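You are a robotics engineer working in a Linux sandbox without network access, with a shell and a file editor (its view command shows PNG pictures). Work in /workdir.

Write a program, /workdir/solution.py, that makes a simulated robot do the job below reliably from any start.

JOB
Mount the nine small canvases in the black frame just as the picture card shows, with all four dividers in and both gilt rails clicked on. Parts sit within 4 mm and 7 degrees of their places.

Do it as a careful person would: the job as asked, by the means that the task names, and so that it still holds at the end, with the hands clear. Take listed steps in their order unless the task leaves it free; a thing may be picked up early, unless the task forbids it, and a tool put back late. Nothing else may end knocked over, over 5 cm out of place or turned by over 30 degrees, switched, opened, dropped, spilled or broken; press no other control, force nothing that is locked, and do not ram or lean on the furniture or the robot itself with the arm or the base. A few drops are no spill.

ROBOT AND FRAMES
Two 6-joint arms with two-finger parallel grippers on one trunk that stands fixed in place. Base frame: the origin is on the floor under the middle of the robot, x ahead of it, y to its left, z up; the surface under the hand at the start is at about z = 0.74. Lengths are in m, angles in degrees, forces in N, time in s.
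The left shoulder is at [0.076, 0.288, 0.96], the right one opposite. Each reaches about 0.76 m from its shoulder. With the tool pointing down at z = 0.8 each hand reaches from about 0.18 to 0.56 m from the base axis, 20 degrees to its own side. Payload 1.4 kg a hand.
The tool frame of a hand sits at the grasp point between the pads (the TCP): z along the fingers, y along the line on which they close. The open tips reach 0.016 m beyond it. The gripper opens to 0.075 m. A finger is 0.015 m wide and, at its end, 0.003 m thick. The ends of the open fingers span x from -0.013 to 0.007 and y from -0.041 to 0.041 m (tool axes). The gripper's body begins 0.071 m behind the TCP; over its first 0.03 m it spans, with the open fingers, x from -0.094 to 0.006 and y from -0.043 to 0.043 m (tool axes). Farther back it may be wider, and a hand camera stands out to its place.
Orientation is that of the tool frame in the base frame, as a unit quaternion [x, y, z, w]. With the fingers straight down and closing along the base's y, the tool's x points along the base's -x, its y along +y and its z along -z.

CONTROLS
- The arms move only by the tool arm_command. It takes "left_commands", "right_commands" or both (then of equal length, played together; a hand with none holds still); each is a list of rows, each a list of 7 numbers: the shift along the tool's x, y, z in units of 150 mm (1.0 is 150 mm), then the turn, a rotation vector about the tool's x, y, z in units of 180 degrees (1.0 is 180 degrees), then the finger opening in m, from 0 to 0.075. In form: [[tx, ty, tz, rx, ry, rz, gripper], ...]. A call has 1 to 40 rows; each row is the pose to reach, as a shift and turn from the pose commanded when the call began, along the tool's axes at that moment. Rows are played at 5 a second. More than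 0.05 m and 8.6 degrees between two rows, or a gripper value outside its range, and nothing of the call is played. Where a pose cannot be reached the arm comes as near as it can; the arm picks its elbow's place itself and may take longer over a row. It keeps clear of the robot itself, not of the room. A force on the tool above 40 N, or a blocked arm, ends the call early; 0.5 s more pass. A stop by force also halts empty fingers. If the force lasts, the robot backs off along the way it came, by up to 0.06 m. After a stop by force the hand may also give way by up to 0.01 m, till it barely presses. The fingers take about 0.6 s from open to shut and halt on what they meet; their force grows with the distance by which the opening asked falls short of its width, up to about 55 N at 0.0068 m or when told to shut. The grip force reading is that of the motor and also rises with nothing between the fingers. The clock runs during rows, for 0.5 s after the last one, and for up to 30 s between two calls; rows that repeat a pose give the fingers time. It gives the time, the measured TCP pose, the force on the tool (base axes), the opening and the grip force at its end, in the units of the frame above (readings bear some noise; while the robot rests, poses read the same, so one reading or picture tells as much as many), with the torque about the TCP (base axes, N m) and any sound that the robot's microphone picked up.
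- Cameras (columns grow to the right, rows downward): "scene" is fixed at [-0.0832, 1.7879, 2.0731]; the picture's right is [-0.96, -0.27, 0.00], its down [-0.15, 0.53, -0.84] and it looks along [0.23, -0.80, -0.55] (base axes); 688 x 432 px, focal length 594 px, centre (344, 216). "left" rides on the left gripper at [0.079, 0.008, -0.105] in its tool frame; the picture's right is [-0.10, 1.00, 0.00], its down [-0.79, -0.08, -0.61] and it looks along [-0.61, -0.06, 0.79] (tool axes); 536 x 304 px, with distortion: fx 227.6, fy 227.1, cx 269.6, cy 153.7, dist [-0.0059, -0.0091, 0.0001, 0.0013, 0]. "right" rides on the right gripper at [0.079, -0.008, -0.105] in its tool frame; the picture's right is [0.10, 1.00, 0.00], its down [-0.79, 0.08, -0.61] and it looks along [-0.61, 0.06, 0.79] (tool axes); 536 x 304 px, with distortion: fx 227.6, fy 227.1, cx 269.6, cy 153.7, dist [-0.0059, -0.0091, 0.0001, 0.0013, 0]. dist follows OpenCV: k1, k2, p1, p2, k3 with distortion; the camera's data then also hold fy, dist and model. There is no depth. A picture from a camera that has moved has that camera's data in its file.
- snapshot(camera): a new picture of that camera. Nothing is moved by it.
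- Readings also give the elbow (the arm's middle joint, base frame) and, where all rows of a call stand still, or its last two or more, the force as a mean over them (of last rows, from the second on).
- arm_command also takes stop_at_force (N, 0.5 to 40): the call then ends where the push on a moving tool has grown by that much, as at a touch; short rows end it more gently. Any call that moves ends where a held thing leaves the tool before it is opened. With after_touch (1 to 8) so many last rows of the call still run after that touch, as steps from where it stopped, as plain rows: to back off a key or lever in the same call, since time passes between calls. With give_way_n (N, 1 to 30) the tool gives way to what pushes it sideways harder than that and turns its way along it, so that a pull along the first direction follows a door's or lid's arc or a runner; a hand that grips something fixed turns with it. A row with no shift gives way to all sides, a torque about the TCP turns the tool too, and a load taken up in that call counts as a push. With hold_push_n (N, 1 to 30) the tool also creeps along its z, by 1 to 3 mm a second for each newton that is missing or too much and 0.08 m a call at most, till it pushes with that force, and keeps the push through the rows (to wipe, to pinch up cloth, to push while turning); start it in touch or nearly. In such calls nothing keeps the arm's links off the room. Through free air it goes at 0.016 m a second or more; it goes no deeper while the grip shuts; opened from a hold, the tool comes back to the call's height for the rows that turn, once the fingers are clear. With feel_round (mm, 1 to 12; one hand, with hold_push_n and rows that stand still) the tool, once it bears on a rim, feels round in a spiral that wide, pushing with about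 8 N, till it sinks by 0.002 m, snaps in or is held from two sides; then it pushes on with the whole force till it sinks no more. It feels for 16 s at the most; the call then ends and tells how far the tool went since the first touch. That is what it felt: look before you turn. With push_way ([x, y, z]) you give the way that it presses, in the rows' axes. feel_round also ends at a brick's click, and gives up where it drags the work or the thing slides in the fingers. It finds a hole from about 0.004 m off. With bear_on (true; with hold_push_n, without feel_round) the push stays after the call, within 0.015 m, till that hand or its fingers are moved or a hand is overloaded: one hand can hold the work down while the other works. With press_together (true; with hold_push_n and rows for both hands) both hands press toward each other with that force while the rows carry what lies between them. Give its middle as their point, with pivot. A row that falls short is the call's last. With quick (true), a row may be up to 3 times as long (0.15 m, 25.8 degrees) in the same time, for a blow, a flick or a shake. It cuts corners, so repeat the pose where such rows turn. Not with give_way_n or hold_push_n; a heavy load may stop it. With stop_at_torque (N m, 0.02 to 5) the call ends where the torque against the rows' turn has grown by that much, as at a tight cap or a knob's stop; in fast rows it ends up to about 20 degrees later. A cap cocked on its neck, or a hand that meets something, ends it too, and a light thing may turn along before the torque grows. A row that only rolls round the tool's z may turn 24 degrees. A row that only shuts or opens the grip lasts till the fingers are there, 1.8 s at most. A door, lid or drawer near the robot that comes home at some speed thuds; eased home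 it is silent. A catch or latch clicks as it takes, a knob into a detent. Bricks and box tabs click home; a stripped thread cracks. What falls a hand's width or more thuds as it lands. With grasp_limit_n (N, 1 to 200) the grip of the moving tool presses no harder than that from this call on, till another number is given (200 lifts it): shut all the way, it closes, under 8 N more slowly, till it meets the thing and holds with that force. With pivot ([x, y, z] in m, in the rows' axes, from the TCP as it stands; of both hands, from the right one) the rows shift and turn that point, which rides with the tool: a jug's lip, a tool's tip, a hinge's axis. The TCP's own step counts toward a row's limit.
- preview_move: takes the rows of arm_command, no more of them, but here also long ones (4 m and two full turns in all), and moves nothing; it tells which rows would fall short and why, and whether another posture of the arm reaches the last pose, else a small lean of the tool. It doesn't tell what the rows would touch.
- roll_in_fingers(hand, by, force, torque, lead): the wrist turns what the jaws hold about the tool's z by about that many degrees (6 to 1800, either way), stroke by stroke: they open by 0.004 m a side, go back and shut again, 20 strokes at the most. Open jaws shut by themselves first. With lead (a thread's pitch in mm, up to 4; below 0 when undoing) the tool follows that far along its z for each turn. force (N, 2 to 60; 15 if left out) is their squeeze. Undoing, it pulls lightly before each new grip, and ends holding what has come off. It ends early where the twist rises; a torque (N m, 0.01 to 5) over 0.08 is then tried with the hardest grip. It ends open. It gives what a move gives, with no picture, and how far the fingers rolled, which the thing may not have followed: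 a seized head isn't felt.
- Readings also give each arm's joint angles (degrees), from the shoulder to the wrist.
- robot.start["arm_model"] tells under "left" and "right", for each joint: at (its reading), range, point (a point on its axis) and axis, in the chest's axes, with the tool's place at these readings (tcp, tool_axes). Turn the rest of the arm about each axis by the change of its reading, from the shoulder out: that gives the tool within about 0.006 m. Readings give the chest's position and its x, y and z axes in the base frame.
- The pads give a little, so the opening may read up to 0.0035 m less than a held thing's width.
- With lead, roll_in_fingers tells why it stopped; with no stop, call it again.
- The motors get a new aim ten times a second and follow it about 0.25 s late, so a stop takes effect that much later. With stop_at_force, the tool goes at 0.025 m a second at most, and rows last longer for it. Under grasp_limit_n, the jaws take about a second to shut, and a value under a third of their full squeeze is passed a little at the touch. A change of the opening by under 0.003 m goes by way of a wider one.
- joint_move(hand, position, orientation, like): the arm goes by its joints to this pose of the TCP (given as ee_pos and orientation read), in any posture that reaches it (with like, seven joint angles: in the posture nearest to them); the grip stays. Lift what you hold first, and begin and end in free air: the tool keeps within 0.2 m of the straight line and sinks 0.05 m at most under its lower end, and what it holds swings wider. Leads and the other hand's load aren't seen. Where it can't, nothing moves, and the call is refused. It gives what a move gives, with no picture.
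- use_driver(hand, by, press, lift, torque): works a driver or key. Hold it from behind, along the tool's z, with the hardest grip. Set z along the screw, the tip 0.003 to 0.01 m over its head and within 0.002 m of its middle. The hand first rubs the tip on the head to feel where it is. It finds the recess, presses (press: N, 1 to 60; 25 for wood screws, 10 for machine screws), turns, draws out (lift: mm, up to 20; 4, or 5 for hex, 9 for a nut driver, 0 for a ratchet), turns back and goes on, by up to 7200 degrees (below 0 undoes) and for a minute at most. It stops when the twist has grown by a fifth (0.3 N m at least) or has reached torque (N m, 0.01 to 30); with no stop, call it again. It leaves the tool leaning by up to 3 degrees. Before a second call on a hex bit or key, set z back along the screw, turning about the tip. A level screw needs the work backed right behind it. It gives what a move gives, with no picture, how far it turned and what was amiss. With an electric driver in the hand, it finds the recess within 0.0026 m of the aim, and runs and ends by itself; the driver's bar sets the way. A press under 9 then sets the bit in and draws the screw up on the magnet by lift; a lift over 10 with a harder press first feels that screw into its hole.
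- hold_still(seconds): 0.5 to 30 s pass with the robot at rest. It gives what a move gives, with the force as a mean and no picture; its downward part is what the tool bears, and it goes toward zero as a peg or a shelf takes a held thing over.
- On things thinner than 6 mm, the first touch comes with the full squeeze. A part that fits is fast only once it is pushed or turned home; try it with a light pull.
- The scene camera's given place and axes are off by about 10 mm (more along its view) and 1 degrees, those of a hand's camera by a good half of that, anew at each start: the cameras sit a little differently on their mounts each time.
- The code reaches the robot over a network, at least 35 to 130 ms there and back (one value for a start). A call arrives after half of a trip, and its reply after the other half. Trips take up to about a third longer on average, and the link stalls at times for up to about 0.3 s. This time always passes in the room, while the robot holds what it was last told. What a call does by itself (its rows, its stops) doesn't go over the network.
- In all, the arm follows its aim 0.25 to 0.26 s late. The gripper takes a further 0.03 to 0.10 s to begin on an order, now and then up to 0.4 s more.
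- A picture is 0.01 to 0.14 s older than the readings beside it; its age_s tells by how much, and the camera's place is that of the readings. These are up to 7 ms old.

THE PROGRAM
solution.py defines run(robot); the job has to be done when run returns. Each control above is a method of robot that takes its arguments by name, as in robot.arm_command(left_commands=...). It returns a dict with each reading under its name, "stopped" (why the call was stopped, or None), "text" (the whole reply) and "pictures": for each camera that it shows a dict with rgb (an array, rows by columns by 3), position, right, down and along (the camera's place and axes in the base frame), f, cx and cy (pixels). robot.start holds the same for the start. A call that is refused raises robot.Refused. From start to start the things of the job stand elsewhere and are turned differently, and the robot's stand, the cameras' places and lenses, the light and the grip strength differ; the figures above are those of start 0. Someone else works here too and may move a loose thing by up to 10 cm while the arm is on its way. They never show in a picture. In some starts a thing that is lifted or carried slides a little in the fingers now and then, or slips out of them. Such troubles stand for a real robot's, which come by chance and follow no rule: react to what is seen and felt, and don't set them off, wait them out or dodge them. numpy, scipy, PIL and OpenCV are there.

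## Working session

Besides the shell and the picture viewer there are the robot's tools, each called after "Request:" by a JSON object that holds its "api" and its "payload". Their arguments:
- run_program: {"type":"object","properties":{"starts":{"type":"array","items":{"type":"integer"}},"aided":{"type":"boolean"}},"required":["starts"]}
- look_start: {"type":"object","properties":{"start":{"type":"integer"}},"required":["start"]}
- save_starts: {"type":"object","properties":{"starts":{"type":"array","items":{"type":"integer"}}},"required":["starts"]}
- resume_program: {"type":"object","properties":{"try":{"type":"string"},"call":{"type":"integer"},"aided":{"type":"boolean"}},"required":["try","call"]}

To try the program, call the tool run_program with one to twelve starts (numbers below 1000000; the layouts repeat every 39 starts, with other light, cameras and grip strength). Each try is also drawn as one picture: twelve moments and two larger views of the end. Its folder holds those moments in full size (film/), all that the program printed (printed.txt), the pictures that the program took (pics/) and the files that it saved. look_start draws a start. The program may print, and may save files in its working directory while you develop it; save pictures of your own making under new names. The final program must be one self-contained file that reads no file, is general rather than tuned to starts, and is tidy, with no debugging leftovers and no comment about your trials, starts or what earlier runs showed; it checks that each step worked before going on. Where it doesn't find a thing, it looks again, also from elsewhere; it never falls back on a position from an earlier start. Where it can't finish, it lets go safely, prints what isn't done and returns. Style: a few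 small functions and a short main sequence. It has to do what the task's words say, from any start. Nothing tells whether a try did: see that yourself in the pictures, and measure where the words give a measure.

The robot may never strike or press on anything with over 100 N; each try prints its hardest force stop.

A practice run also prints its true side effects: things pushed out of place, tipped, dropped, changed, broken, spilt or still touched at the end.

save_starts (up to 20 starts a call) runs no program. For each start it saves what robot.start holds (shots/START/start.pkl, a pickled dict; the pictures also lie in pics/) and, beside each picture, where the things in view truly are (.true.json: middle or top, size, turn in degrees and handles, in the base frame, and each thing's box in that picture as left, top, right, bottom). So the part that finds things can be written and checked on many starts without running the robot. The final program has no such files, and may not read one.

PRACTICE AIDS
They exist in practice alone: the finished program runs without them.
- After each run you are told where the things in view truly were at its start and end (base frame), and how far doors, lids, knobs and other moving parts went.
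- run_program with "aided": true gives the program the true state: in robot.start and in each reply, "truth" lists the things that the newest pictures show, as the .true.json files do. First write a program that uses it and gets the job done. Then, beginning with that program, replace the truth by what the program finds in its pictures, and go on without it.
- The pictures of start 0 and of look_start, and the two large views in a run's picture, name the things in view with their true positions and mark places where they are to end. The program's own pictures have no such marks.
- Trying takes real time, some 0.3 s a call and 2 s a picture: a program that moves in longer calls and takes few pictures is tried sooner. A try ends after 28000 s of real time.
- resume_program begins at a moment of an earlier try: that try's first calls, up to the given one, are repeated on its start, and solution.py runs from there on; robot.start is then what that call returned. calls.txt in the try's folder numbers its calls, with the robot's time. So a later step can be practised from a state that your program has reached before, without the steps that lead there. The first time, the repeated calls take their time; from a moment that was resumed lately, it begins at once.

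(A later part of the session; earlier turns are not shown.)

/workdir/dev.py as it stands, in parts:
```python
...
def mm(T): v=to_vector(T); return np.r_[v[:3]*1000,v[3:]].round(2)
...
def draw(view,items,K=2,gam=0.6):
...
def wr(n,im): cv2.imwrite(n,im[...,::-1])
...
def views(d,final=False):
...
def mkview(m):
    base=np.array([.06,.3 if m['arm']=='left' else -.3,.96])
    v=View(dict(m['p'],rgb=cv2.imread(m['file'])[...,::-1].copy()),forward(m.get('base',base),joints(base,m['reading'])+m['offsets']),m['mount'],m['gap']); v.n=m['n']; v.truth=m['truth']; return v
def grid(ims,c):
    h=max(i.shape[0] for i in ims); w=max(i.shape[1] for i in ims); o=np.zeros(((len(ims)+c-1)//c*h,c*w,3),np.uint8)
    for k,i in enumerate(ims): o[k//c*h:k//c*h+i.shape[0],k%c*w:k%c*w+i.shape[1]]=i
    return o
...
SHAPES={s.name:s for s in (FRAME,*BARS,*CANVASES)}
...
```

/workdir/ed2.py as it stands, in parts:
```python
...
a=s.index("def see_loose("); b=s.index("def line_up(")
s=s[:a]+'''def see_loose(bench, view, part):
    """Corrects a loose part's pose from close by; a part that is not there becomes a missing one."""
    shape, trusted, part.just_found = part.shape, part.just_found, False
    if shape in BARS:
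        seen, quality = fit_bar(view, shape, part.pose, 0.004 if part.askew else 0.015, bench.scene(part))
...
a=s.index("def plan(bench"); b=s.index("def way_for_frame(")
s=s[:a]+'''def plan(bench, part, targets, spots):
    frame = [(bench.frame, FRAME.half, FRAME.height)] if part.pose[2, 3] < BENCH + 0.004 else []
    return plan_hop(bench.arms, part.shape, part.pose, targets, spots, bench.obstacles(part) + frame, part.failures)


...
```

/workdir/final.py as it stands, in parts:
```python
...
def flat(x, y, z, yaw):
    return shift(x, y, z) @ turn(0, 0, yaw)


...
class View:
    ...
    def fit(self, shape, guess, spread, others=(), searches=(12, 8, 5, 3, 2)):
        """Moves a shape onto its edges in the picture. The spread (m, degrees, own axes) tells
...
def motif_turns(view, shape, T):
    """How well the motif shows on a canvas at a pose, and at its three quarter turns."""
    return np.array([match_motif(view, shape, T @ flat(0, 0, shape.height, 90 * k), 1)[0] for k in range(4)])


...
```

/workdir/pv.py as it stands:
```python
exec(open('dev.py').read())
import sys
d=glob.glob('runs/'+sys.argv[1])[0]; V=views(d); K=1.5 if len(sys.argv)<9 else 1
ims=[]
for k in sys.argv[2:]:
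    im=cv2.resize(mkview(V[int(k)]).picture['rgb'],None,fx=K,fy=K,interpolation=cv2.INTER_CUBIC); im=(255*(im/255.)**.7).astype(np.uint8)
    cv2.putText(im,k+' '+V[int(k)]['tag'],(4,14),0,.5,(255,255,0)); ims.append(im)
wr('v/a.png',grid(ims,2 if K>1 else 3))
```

```bash
cd /workdir && for d in runs/033_start*; do echo $d $(grep -i "heard\|PLAN gilt.*True" $d/log.txt | sed 's/.*PLAN gilt.*/|/; s/.*heard: //; s/.*HEARD in snapshot/S:/' | tr '\n' ' '); done; grep -h "TEXT" runs/0[23]*/log.txt | sed 's/[0-9.]\+/N/g' | cut -c1-130 | sort | uniq -c | sort -rn | head -20; grep -c "not in the fingers\|left the tool" runs/033*/log.txt runs/026*/log.txt runs/023*/log.txt | grep -v ":0"; python3 - <<'E'
exec(open('dev.py').read())
V=views('runs/035_start13')
for k in (64,65,66,67): print(k,[(t['centre'],t['tilt'],t['foot_top_z'],t['yaw']) for t in V[k]['truth'] if t['name']=='short divider' and t['centre'][1]<.1],[(t['centre'],t['yaw']) for t in V[k]['truth'] if 'frame' in t['name']])
E
```

```text
runs/033_start11 | snap pop snap | | snap pop snap
runs/033_start13 | snap pop snap | pop
runs/033_start14 | snap pop snap | snap
runs/033_start15 | snap pop snap pop | snap
runs/033_start17
runs/033_start19 | snap pop snap | snap
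runs/033_start22 | snap pop snap | | snap
runs/033_start30 | | snap | snap
runs/033_start37 | snap pop snap pop | snap
runs/033_start5 | snap pop snap | snap pop snap
runs/033_start6 | snap pop snap | snap pop snap
runs/033_start8
     94    TEXT right stops so far: N
     57    TEXT left heard: snap
     35    TEXT left heard: pop
     25    TEXT left left hand out of reach, approached as far as the arm can: row N (row N: the arm would meet the robot's body; short by
     20    TEXT right stops so far: N, the hardest at N N
     16    TEXT right right hand out of reach, approached as far as the arm can: row N (row N: the arm can't take that pose from this post
     15    TEXT right heard: snap
     14    TEXT right right joints allow a turn about the tool's z of: [N, -N]
     14    TEXT right right hand out of reach, approached as far as the arm can: row N (row N: the arm would meet the robot's body; short 
      9    TEXT right right hand out of reach, approached as far as the arm can: row N (row N: the arm is stretched; short by N m and N de
      6    TEXT right the right forearm leant on something, up to N N
      3    TEXT right the right forearm leant on something, up to N N | stops so far: N
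      3    TEXT right heard: snap | stops so far: N
      3    TEXT right heard: pop
      2    TEXT right stopped in row N (right hand): the force on the tool passed its limit at N N (the readings are from after the stop);
      2    TEXT right heard: pop | stops so far: N
      2    TEXT left stopped in row N (left hand): the held thing left the tool; the commanded pose is now the measured one
      1    TEXT right the right forearm leant on something, up to N N | stops so far: N | stopped in row N (right hand): the arm was block
      1    TEXT right stops so far: N, the hardest at N N | stopped in row N (right hand): the force on the tool passed its limit at N N (
      1    TEXT right heard: pop | stops so far: N, the hardest at N N
runs/033_start5/log.txt:1
runs/026_start4/log.txt:2
64 [([0.388, -0.026, 0.768], 10, [0.762, 0.775], -89.0)] [([0.394, 0.007, 0.751], 90.0)]
65 [([0.389, -0.021, 0.756], 3, [0.746, 0.767], -89.0)] [([0.395, 0.007, 0.751], 90.0)]
66 [([0.389, -0.025, 0.756], 3, [0.746, 0.766], -88.0)] [([0.395, 0.007, 0.751], 90.0)]
67 [([0.387, 0.002, 0.758], 90, [0.746, 0.77], 2.0)] [([0.394, 0.008, 0.751], 90.0)]
```

```bash
cd /workdir && for s in 15 37; do grep -v "settle\|frame [01]\|held [01]" runs/033_start$s/log.txt | awk '/PLAN gilt.*True/{f=1} f' | grep -v "sits .* canvas" | cut -c1-150 | head -32; echo; done; grep -n "heard" runs/033_start37/calls.txt | head; tail -3 runs/033_start37/calls.txt | cut -c1-300
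```

```text
1331 PLAN gilt rail 0.0 left side -90 lean 0 [412. 311. 737.  83.] [384. -30. 756.  94.] True 
    loose 0.96 [ 0.96  0.73 -0.07  0.58  0.21 -0.04] ends 0.56 T(3 -4 3 tilt 0/1) n 196
    at 0.82 [0.2  1.13 0.5  0.14 0.86 0.25] T(3 -5 3 tilt 0/1) n 197
    gap 17.0
   line up 0 [ 7.67  2.6  35.23  0.02 -0.23  0.25]
   line up 1 [-1.83  0.35 -1.19 -0.08  0.28  0.38]
   line up 2 [-0.76 -0.52  0.17 -0.09  0.15 -0.95]
   line up 3 [-0.07 -0.08  0.22 -0.22  0.02  0.06]
   TEXT left heard: snap
   stroke 0 [ 0.63  0.49  0.42 -0.94 -0.01 -0.54] ['snap'] TRUE(1 -1 z 0..0 yaw 0) n 203
    opened ['snap']
   TEXT left heard: pop
   TEXT left heard: snap
   pressed 8 ['snap', 'pop', 'snap'] [ 2.02  0.95 -1.61  0.89  0.45  0.04]
  frame again 0.89
   sits gilt rail [0.81 0.92] [1. 0. 0. 0.] apart 1.40 off [-0.  -1.9 -2.   0.4  1.  -1.2] TRUE(1 -1 z 0..0 yaw 0) n 208
CHECKPOINT 659 gilt rail
1433 PLAN gilt rail 5.8 left side -90 lean 32 [548. 238. 737.  85.] [ 499. -135.  757.    4.] False 
    loose 1.00 [-0.02  2.09  0.18  0.05  0.02 -0.  ] ends 0.41 T(2 -4 3 tilt 0/0) n 209
    at 0.93 [-0.91 -0.45 -0.54  0.07  0.18  0.12] T(2 -4 3 tilt 0/0) n 210
    gap 17.0
   line up 0 [-2.53  1.39 37.5   1.23  0.37  0.66]
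   line up 1 [-0.36 -0.45 -2.47  0.84  0.1  -0.31]
   line up 2 [ 1.91  3.87  1.34  0.39 -0.66  0.75]
   TEXT left heard: pop
   line up 3 [-1.33 -3.97 -1.47  0.44  0.69 -0.95]
   set down [-1.12  0.66  1.29 -0.44 -0.32  0.13]
    opened ['snap', 'pop']
CHECKPOINT 683 gilt rail
1490 PLAN gilt rail 1.7 right side 90 lean 0 [ 499. -134.  756.    5.] [ 399. -251.  757.  -85.] True 
    loose 0.92 [1.36 9.31 0.06 0.   0.01 0.64] ends 0.57 T(0 -5 0 tilt 0/0) n 216
    at 0.57 [ 0.18  0.2   0.32 -0.2  -0.1   0.29] T(1 -4 1 tilt 0/0) n 217

1206 PLAN gilt rail 0.0 left side -90 lean 0 [372. 262. 737.  90.] [381.  30. 756.  90.] True 
    loose 0.91 [ 1.34  1.22  0.27  0.6  -0.01  0.07] ends 0.82 T(-6 -3 3 tilt 0/1) n 171
    at 0.88 [0.01 0.32 0.06 0.85 0.81 0.16] T(-6 -3 3 tilt 0/1) n 172
    gap 17.2
   line up 0 [ 3.52  3.68 37.39  0.27  0.05 -0.64]
   line up 1 [-1.96  1.03  0.85 -0.22  0.03  0.62]
   line up 2 [-0.2  -1.96  1.02 -0.21  0.21 -0.81]
   line up 3 [-0.01  1.15 -1.11 -0.14 -0.15  0.17]
   TEXT left heard: snap
   stroke 0 [ 0.53  0.94  0.7  -0.87 -0.19 -0.37] ['snap'] TRUE(1 0 z 0..0 yaw 0) n 178
    opened ['snap']
   TEXT left heard: pop
   TEXT left heard: snap
   pressed 8 ['snap', 'pop', 'snap'] [ 1.44  0.76 -3.68  0.94 -0.02 -0.05]
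   sits gilt rail [0.81 0.79] [1. 0. 0. 0.] apart 1.23 off [ 1.3 -1.2 -0.   1.4 -1.2  0. ] TRUE(1 0 z 0..0 yaw 0) n 181
CHECKPOINT 572 gilt rail
1307 PLAN gilt rail 9.8 left side -90 lean 0 [299. 347. 740.  74.] [380. 340. 740.  60.] False 
    loose 0.00 [-0.88 -5.19 -0.    0.   -0.    0.28] ends 0.09 T(68 31 -0 tilt 0/0) n 182
  found gilt rail [284.73 426.1  739.83   0.05   0.03  71.66] 0.69 
CHECKPOINT 588 gilt rail
1337 PLAN gilt rail 10.5 left side -90 lean 0 [285. 426. 740.  72.] [380. 340. 740.  60.] False 
    loose 0.96 [-0.03 -2.53 -0.02  0.55  0.02  0.3 ] ends 0.56 T(-4 -7 0 tilt 0/1) n 190
    at 0.89 [-1.09 -0.77 -0.49 -0.16  0.62 -0.21] T(-3 -8 1 tilt 0/1) n 191
    gap 17.0
   set down [-2.86  1.44 -0.71  0.19  0.23 -0.01]
    opened ['pop', 'snap']
CHECKPOINT 600 gilt rail
1360 PLAN gilt rail 5.2 left side -90 lean 24 [377. 338. 740.  60.] [495. -79. 754.   0.] False 
    loose 1.00 [ 1.56  4.33 -0.98  0.67 -0.01  1.1 ] ends 0.40 T(-4 -12 1 tilt 0/1) n 193
    at 0.93 [-0.57  0.34  0.45  0.34  0.68 -0.11] T(-3 -13 1 tilt 0/1) n 194
    gap 16.8
   line up 0 [-0.2  -0.56 31.69  0.49  0.81  0.26]

648 1477.9 s arm_command
649 1477.9 s snapshot
650 1485.3 s arm_command
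```

```bash
cd /workdir && python3 - <<'E'
exec(open('dev.py').read())
V=views('runs/033_start15'); v=mkview(V[167]); s=SHAPES['bird canvas']
T0=flat(.601,-.315,.738,41)
T1,q=v.fit(s,T0,(0.01, 0.01, 0.005, 0.5, 0.5, 4),(),(20,14,8,5,3,2)); print(q,mm(T1),mm(v.hand))
T2,q=v.fit(s,T0,(0.01, 0.01, 0.002, 0.5, 0.5, 4),(),(20,14,8,5,3,2)); print(q,mm(T2))
print([t for t in v.truth if 'bird' in t['name']])
v2=mkview(V[168])
wr('v/a.png',grid([draw(v,[(s,T0)],1.5),draw(v,[(s,T1)],1.5),draw(v,[(s,T2)],1.5),draw(v2,[],1.5)],2))
E
```

```text
0.9480581127376594 [ 612.85 -315.47  748.77   -0.04   -1.81   40.58] [ 592.26 -319.71  812.87  -59.    159.75    4.36]
0.9530424700654639 [ 613.14 -315.25  748.4    -0.06   -1.97   40.82]
[{'name': 'bird canvas', 'centre': [0.596, -0.318, 0.751], 'size': [0.05, 0.05, 0.022], 'yaw': 40.0, 'tilt': 0, 'foot_top_z': [0.74, 0.762]}]
```

View /workdir/v/a.png

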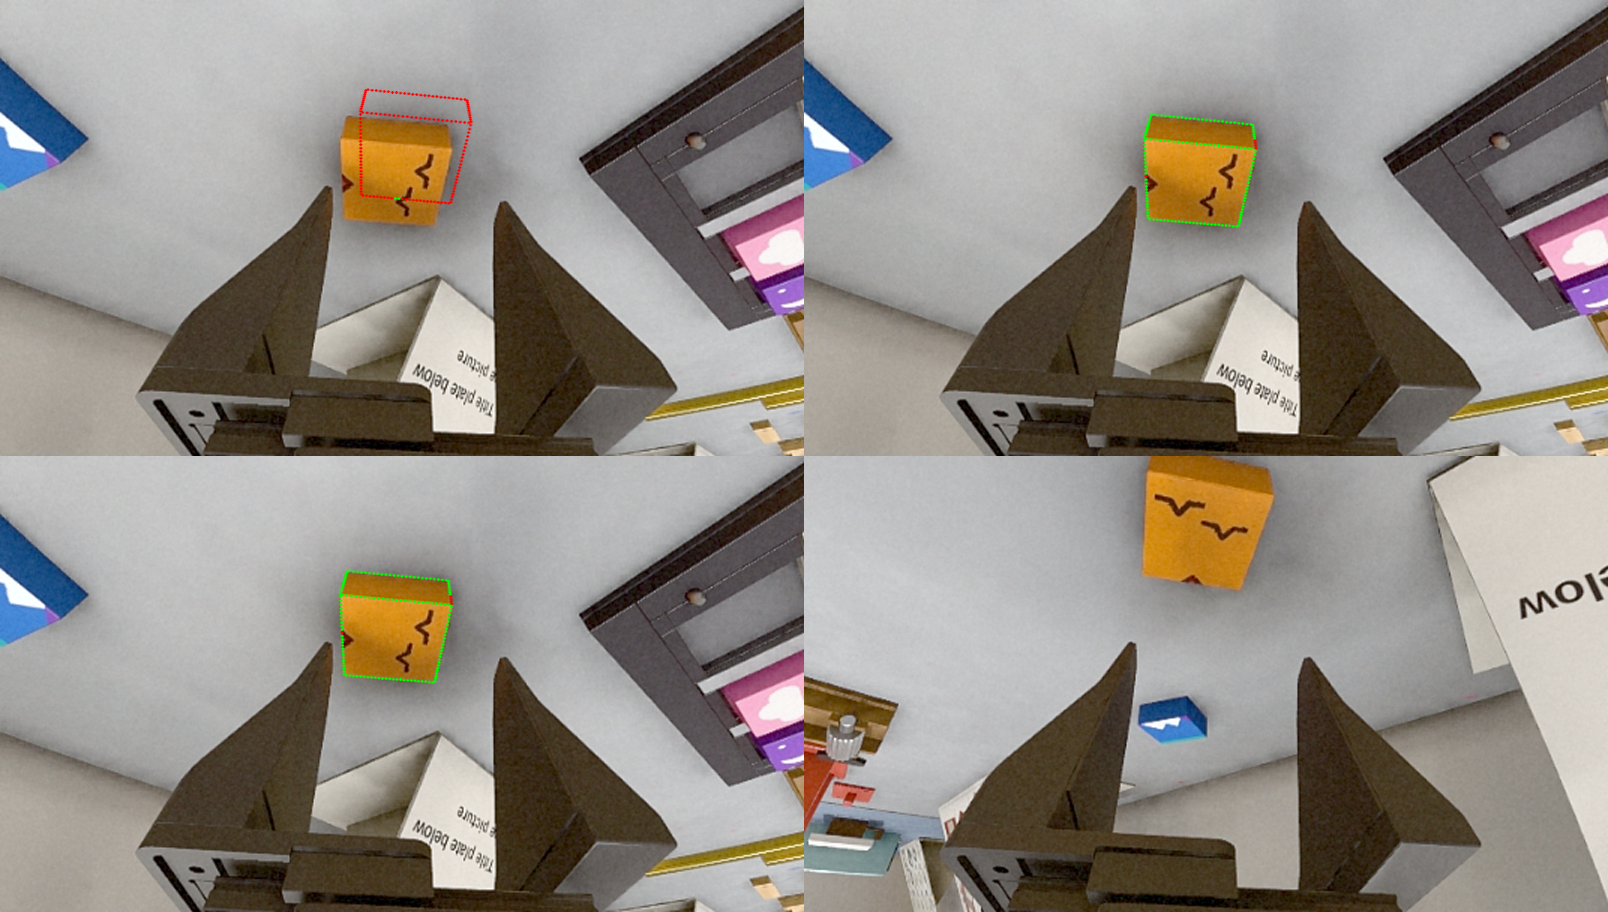

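```bash
cd /workdir && grep -v "settle" runs/033_start11/log.txt | awk '/ n 14[6-9]| n 15[0-9]| n 16[0-3]| n 19[3-9]| n 20[0-9]|PLAN/' | awk '/ n 146/{f=1} f' | cut -c1-150 | head -60; python3 pv.py 033_start11 148 149 150 151 153 158 196 199 201
```

```text
    held 0.22 [ 2.88  0.02  0.5   0.43  2.1  -2.01] T(8 1 7 tilt 1/2) n 146
    held 0.23 [ 2.97  0.15  0.47  0.42  2.06 -2.  ] T(7 2 8 tilt 1/2) n 147
    held 0.22 [ 2.96  0.06  0.5   0.4   2.04 -1.87] T(7 2 8 tilt 1/2) n 148
   stroke 0 [ 1.55  1.36 13.78  1.09  0.02  0.38] [] TRUE(20 1 z 20..22 yaw -3) n 149
    held 0.17 [ 2.7  -0.34  0.46  0.24  1.87 -0.97] T(8 2 8 tilt 2/2) n 150
    held 0.20 [ 3.05  0.57  0.41  0.37  1.74 -1.9 ] T(8 1 8 tilt 2/2) n 151
    held 0.20 [ 2.66 -0.03  0.48  0.39  2.05 -1.73] T(7 2 8 tilt 2/2) n 152
   stroke 1 [ 2.7   3.69 12.77  1.26  0.04  0.68] [] TRUE(21 3 z 18..23 yaw -2) n 153
    held 0.17 [ 2.46 -0.48  0.43  0.31  1.61 -1.12] T(10 1 8 tilt 4/2) n 154
    held 0.21 [ 2.29 -0.1   0.48  0.38  1.82 -1.58] T(8 2 9 tilt 4/2) n 155
    held 0.22 [ 2.49  0.16  0.46  0.39  1.64 -1.75] T(9 1 9 tilt 4/2) n 156
    held 0.19 [ 2.47  0.21  0.45  0.36  1.64 -1.62] T(9 2 9 tilt 4/2) n 157
   stroke 2 [-2.5  -0.19  1.15  0.51  0.13  0.83] [] TRUE(15 -1 z 7..11 yaw -1) n 158
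   sits moon canvas [0.35 0.4 ] [ 0.28 -0.39 -0.14 -0.12] apart 1.57 off [ 2.4 -0.6  2.4 -0.7  1.8 -1.1] TRUE(11 -2 z 0..12 yaw 0) n 160
1072 PLAN tree canvas 0.2 right side 90 lean 0 [ 539. -184.  736.    5.] [366.  13. 744. -91.] True 
    loose 0.84 [-0.85  2.82  1.61  0.83 -0.17 -0.13] [1.11 0.4  0.67 0.38] T(3 -5 3 tilt 0/1) n 161
    at 0.54 [ 0.13  0.17  0.85 -0.51 -0.52 -0.17] T(4 -6 2 tilt 0/1) n 162
    held 1.00 [ 0.18 -0.04 -0.82  0.01 -0.01  0.18] T(-5 -4 2 tilt 0/1) n 163
1141 PLAN lake canvas 4.8 right side 180 lean 30 [ 634. -338.  734. -134.] [364.  91. 747. -91.] True 
1219 PLAN gilt rail 0.0 left side -90 lean 0 [395. 375. 735.  90.] [431. 132. 757.  89.] True 
1308 PLAN gilt rail 1.3 left side -90 lean 16 [519. 430. 738.  87.] [ 426. -110.  752.   88.] True 
    held 0.97 [2.72 0.27 0.1  0.05 0.3  0.03] T(5 7 -3 tilt 2/1) n 193
    held 0.93 [-0.34  0.11  0.17  0.04  0.07  0.23] T(5 7 -4 tilt 1/0) n 194
    held 0.93 [-0.26  0.06  0.14  0.02  0.15  0.09] T(5 6 -4 tilt 1/0) n 195
    held 0.92 [-0.22 -0.02  0.11 -0.02  0.1  -0.04] T(6 7 -5 tilt 1/0) n 196
   stroke 0 [ 2.06 -1.85 10.   -2.14  0.38 -0.27] [] TRUE(-3 -4 z 7..7 yaw 0) n 197
    held 0.87 [-0.17  0.16  0.02  0.06  0.4   0.09] T(6 8 -5 tilt 1/0) n 198
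    held 0.91 [-0.64 -0.13 -0.21 -0.02  0.63 -0.12] T(6 7 -5 tilt 1/0) n 199
    held 0.91 [-0.04  0.06  0.02 -0.02  0.03  0.06] T(6 7 -6 tilt 2/1) n 200
   stroke 1 [ 1.57 -2.06 10.7  -2.2   0.44 -0.36] [] TRUE(-3 -4 z 7..7 yaw -1) n 201
    held 0.86 [0.07 0.12 0.04 0.04 0.31 0.08] T(6 7 -6 tilt 0/1) n 202
    held 0.82 [-0.32 -0.08  0.    0.01  0.23 -0.11] T(6 7 -6 tilt 1/0) n 203
    held 0.92 [-0.42 -0.02 -0.26  0.01  0.44  0.03] T(7 7 -5 tilt 1/0) n 204
    held 0.90 [ 0.01 -0.05 -0.12  0.01  0.07 -0.02] T(7 8 -5 tilt 1/0) n 205
   stroke 2 [ 1.83 -2.32 11.64 -1.82  0.19 -0.33] [] TRUE(-2 -5 z 7..7 yaw 0) n 206
1502 PLAN gilt rail 0.0 right side -90 lean 0 [ 386. -169.  739.   74.] [430. -95. 757.  89.] True 
    loose 0.96 [-0.7   0.14 -1.11  0.4   0.03 -0.74] ends 0.82 T(-3 -5 2 tilt 0/1) n 209
1570 PLAN moon canvas 0.6 left side -0 lean 10 [498.  90. 750. -92.] [324. 260. 740.  -2.] False askew
1633 PLAN moon canvas 0.6 left side -0 lean 10 [495.  83. 755. -91.] [324. 260. 740.  -2.] False askew
1682 PLAN moon canvas 0.6 left side -0 lean 10 [495.  84. 756. -91.] [324. 260. 740.  -2.] False askew
1688 PLAN moon canvas 0.7 left side -0 lean 10 [499.  75. 751. -97.] [324. 260. 740.  -2.] False askew
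1716 PLAN moon canvas 0.6 left side -0 lean 10 [323. 260. 740.  -1.] [498.  90. 748. -92.] True 
```

View /workdir/v/a.png

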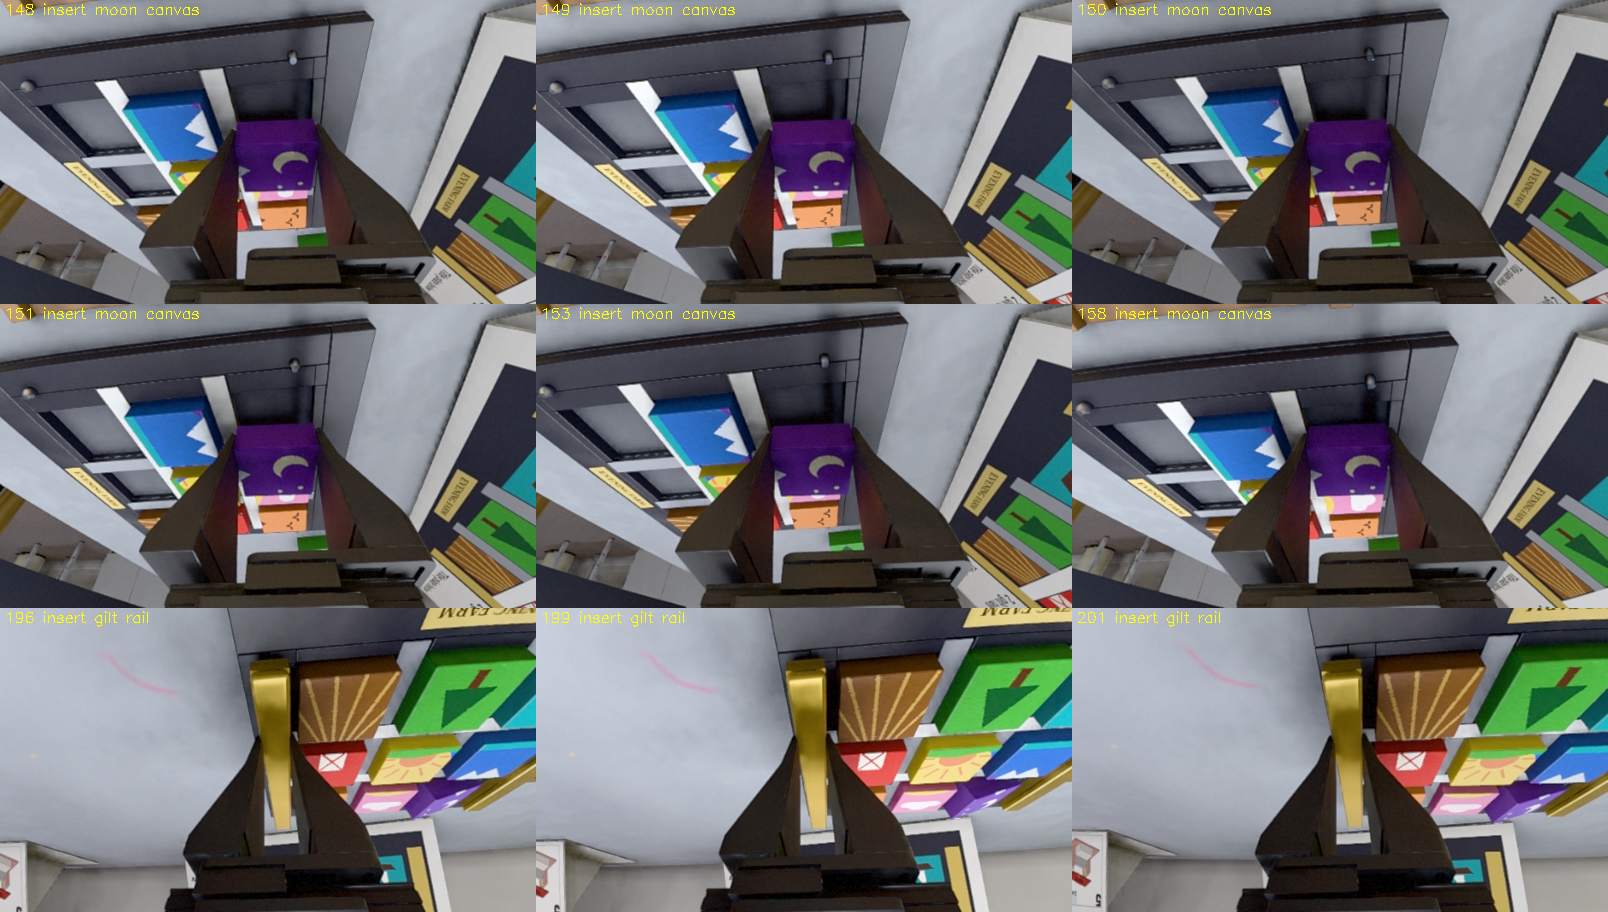

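```bash
cd /workdir && grep -v "settle" runs/033_start11/log.txt | grep -B16 " n 146" | cut -c1-150; grep -h "held 0\.[0-3]" runs/033*/log.txt runs/026*/log.txt runs/023*/log.txt runs/035*/log.txt | wc -l; grep -c "held 0\.[0-3]" runs/033*/log.txt runs/026*/log.txt runs/023*/log.txt runs/035*/log.txt | grep -v ":0"; python3 - <<'E'
import glob,re,numpy as np
for f in sorted(glob.glob('runs/033*/log.txt')+glob.glob('runs/026*/log.txt')+glob.glob('runs/023*/log.txt')):
    for l in open(f):
        if 'PLAN' in l: p=l.split()[2:4]
        m=re.match(r'\s+held (\S+) \[(.*?)\]',l)
        if m:
            v=np.array(m[2].split(),float)
            if (np.abs(v[:3]).max()>3.2 or np.abs(v[3:]).max()>4) and float(m[1])>.4: print(f[5:-8],p,l.strip()[:110])
Q=[]
for f in sorted(glob.glob('runs/033*/log.txt')+glob.glob('runs/026*/log.txt')):
    for l in open(f):
        m=re.match(r'\s+sits (\w+) canvas \[(.*?)\] \[(.*?)\].*TRUE\((\S+) (\S+) z (\S+)\.\.(\S+)',l)
        if m: Q.append((min(map(float,m[2].split())),max(map(float,m[2].split())),float(m[3].split()[0]),max(abs(float(m[4])),abs(float(m[5])),float(m[7]))<3.5,m[1],f[5:-8]))
g=[q for q in Q if q[3]]; print(len(g),'good; lowest min q',sorted(g)[:8]); print('lowest max q',sorted(g,key=lambda q:q[1])[:5]); print('lowest motif',sorted(g,key=lambda q:q[2])[:8]); print('bad',[q for q in Q if not q[3]])
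E
```

```text
    held 0.90 [ 0.11 -0.18 -0.43 -0.1   0.36 -0.25] T(5 1 3 tilt 0/1) n 139
   set down [-0.02 -2.87 -0.95  0.04  0.14  0.21]
CHECKPOINT 396 moon canvas
878 PLAN moon canvas 0.6 left side -0 lean 10 [ 321. -140.  740.  -91.] [498.  92. 747. -91.] True 
    loose -0.11 [ -1.39   1.07  -5.74   0.13   0.04 -91.02] [-0.73 -0.97 -0.42 -0.26] T(-3 9 6 tilt 0/0) n 140
  found moon canvas [ 323.3  -140.08  738.01    0.04   -0.3   -89.58] 0.90 
CHECKPOINT 404 moon canvas
909 PLAN moon canvas 0.5 left side -0 lean 10 [ 323. -140.  738.  -90.] [498.  92. 747. -91.] True 
    loose -0.13 [ -2.41  -1.08  -1.03   0.16   0.07 -90.59] [-0.78 -0.95 -0.37 -0.28] T(-3 10 3 tilt 0/0) n 142
    at 0.13 [ 0.08  0.28  0.69  0.27 -0.27  0.03] T(8 2 2 tilt 0/0) n 143
    gap 49.1
    held 0.12 [ 2.75  0.    0.53  0.11  2.03 -0.54] T(7 5 1 tilt 1/2) n 144
    frame 0.58 [12.15  1.14 -0.33  0.41 -0.87 -0.27]
    held 0.03 [-0.19 -0.25 -0.18  0.03 -0.43  0.1 ] T(13 0 8 tilt 0/0) n 145
   line up 0 [-12.47  -2.39  28.85  -0.79   1.21   0.84]
    frame 0.89 [ 3.97 -0.84 -0.51 -0.23  0.2  -0.16]
    held 0.22 [ 2.88  0.02  0.5   0.43  2.1  -2.01] T(8 1 7 tilt 1/2) n 146
27
runs/033_start11/log.txt:13
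runs/033_start13/log.txt:3
runs/033_start19/log.txt:1
runs/033_start37/log.txt:1
runs/033_start5/log.txt:1
runs/026_start1/log.txt:2
runs/026_start3/log.txt:3
runs/026_start5/log.txt:1
runs/023_start18/log.txt:1
runs/023_start7/log.txt:1
023_start18 ['tree', 'canvas'] held 0.42 [ 3.28 -0.06  2.83  0.08  2.06 -1.8 ] T(-3 7 3 tilt 1/2) n 202
023_start29 ['grey', 'divider'] held 0.84 [ 3.45  0.16  0.05 -0.01  0.1  -0.06] T(36 221 -40 tilt 0/0) n 79
023_start29 ['grey', 'divider'] held 0.83 [ 3.56  0.11  0.04 -0.01  0.08  0.08] T(33 222 -38 tilt 0/0) n 95
026_start1 ['mountain', 'canvas'] held 0.57 [-2.73  0.02 -0.76 -0.02  5.09  0.06] T(4 -3 1 tilt 1/5) n 120
033_start37 ['moon', 'canvas'] held 0.64 [-2.66  0.17 -0.86 -0.01  4.54  0.04] T(1 -7 2 tilt 1/5) n 147
033_start37 ['moon', 'canvas'] held 0.69 [ 1.86 -0.15  1.57  0.01 -4.16 -0.2 ] T(-0 -6 1 tilt 4/4) n 148
283 good; lowest min q [(0.0, 0.82, -1.72, True, 'moon', '033_start30'), (0.0, 0.86, 0.84, True, 'field', '033_start14'), (0.0, 0.87, 0.83, True, 'moon', '026_start2'), (0.0, 0.91, 0.83, True, 'bird', '033_start37'), (0.0, 0.94, 0.45, True, 'bird', '026_start2'), (0.0, 0.94, 0.85, True, 'bird', '033_start15'), (0.0, 0.94, 0.92, True, 'field', '033_start15'), (0.51, 0.52, 0.82, True, 'sun', '033_start30')]
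lowest max q [(0.51, 0.52, 0.82, True, 'sun', '033_start30'), (0.62, 0.62, 0.88, True, 'sun', '033_start11'), (0.64, 0.66, 0.92, True, 'sun', '026_start2'), (0.56, 0.71, 0.87, True, 'sun', '026_start5'), (0.68, 0.71, 0.93, True, 'mountain', '033_start15')]
lowest motif [(0.72, 0.75, -3.19, True, 'sun', '026_start2'), (0.0, 0.82, -1.72, True, 'moon', '033_start30'), (0.86, 0.91, -1.27, True, 'cloud', '026_start2'), (0.98, 1.0, 0.24, True, 'barn', '033_start14'), (0.86, 0.94, 0.25, True, 'bird', '033_start14'), (0.0, 0.94, 0.45, True, 'bird', '026_start2'), (0.87, 0.89, 0.57, True, 'bird', '026_start2'), (0.58, 0.86, 0.57, True, 'sun', '033_start37')]
bad [(0.02, 0.11, -0.95, False, 'bird', '026_start5'), (0.04, 0.04, -0.7, False, 'bird', '026_start5'), (0.35, 0.4, 0.28, False, 'moon', '033_start11'), (0.08, 0.69, -0.1, False, 'moon', '033_start11'), (0.15, 0.36, 0.28, False, 'moon', '033_start11')]
```

```bash
cd /workdir && python3 - <<'E'
exec(open('dev.py').read())
V=views('runs/033_start11'); s=SHAPES['moon canvas']; ims=[]
for n,T0 in ((140,flat(.321,-.140,.740,-91)),(142,flat(.323,-.140,.738,-90))):
    v=mkview(V[n])
    T1,q=v.fit(s,T0,(0.01, 0.01, 0.005, 0.5, 0.5, 4),(),(20,14,8,5,3,2)); print(q,mm(T1),mm(v.hand),motif_turns(v,s,T1))
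    print([t['centre'] for t in v.truth if 'moon' in t['name']])
    ims+=[draw(v,[(s,T0)],1.5),draw(v,[(s,T1)],1.5)]
wr('v/a.png',grid(ims,2))
E
```

```text
0.25176077391560836 [ 322.22 -138.59  734.22    0.03   -0.13  -91.61] [ 321.89 -134.77  817.48  122.37  121.84  -10.78] [-0.98 -0.97 -0.42 -0.26]
[[0.325, -0.148, 0.751]]
0.229423539753492 [ 322.17 -137.61  736.93    0.07   -0.16  -90.3 ] [ 325.04 -132.07  815.54  120.7   122.91  -10.05] [-1.03 -0.95 -0.38 -0.28]
[[0.325, -0.148, 0.751]]
```

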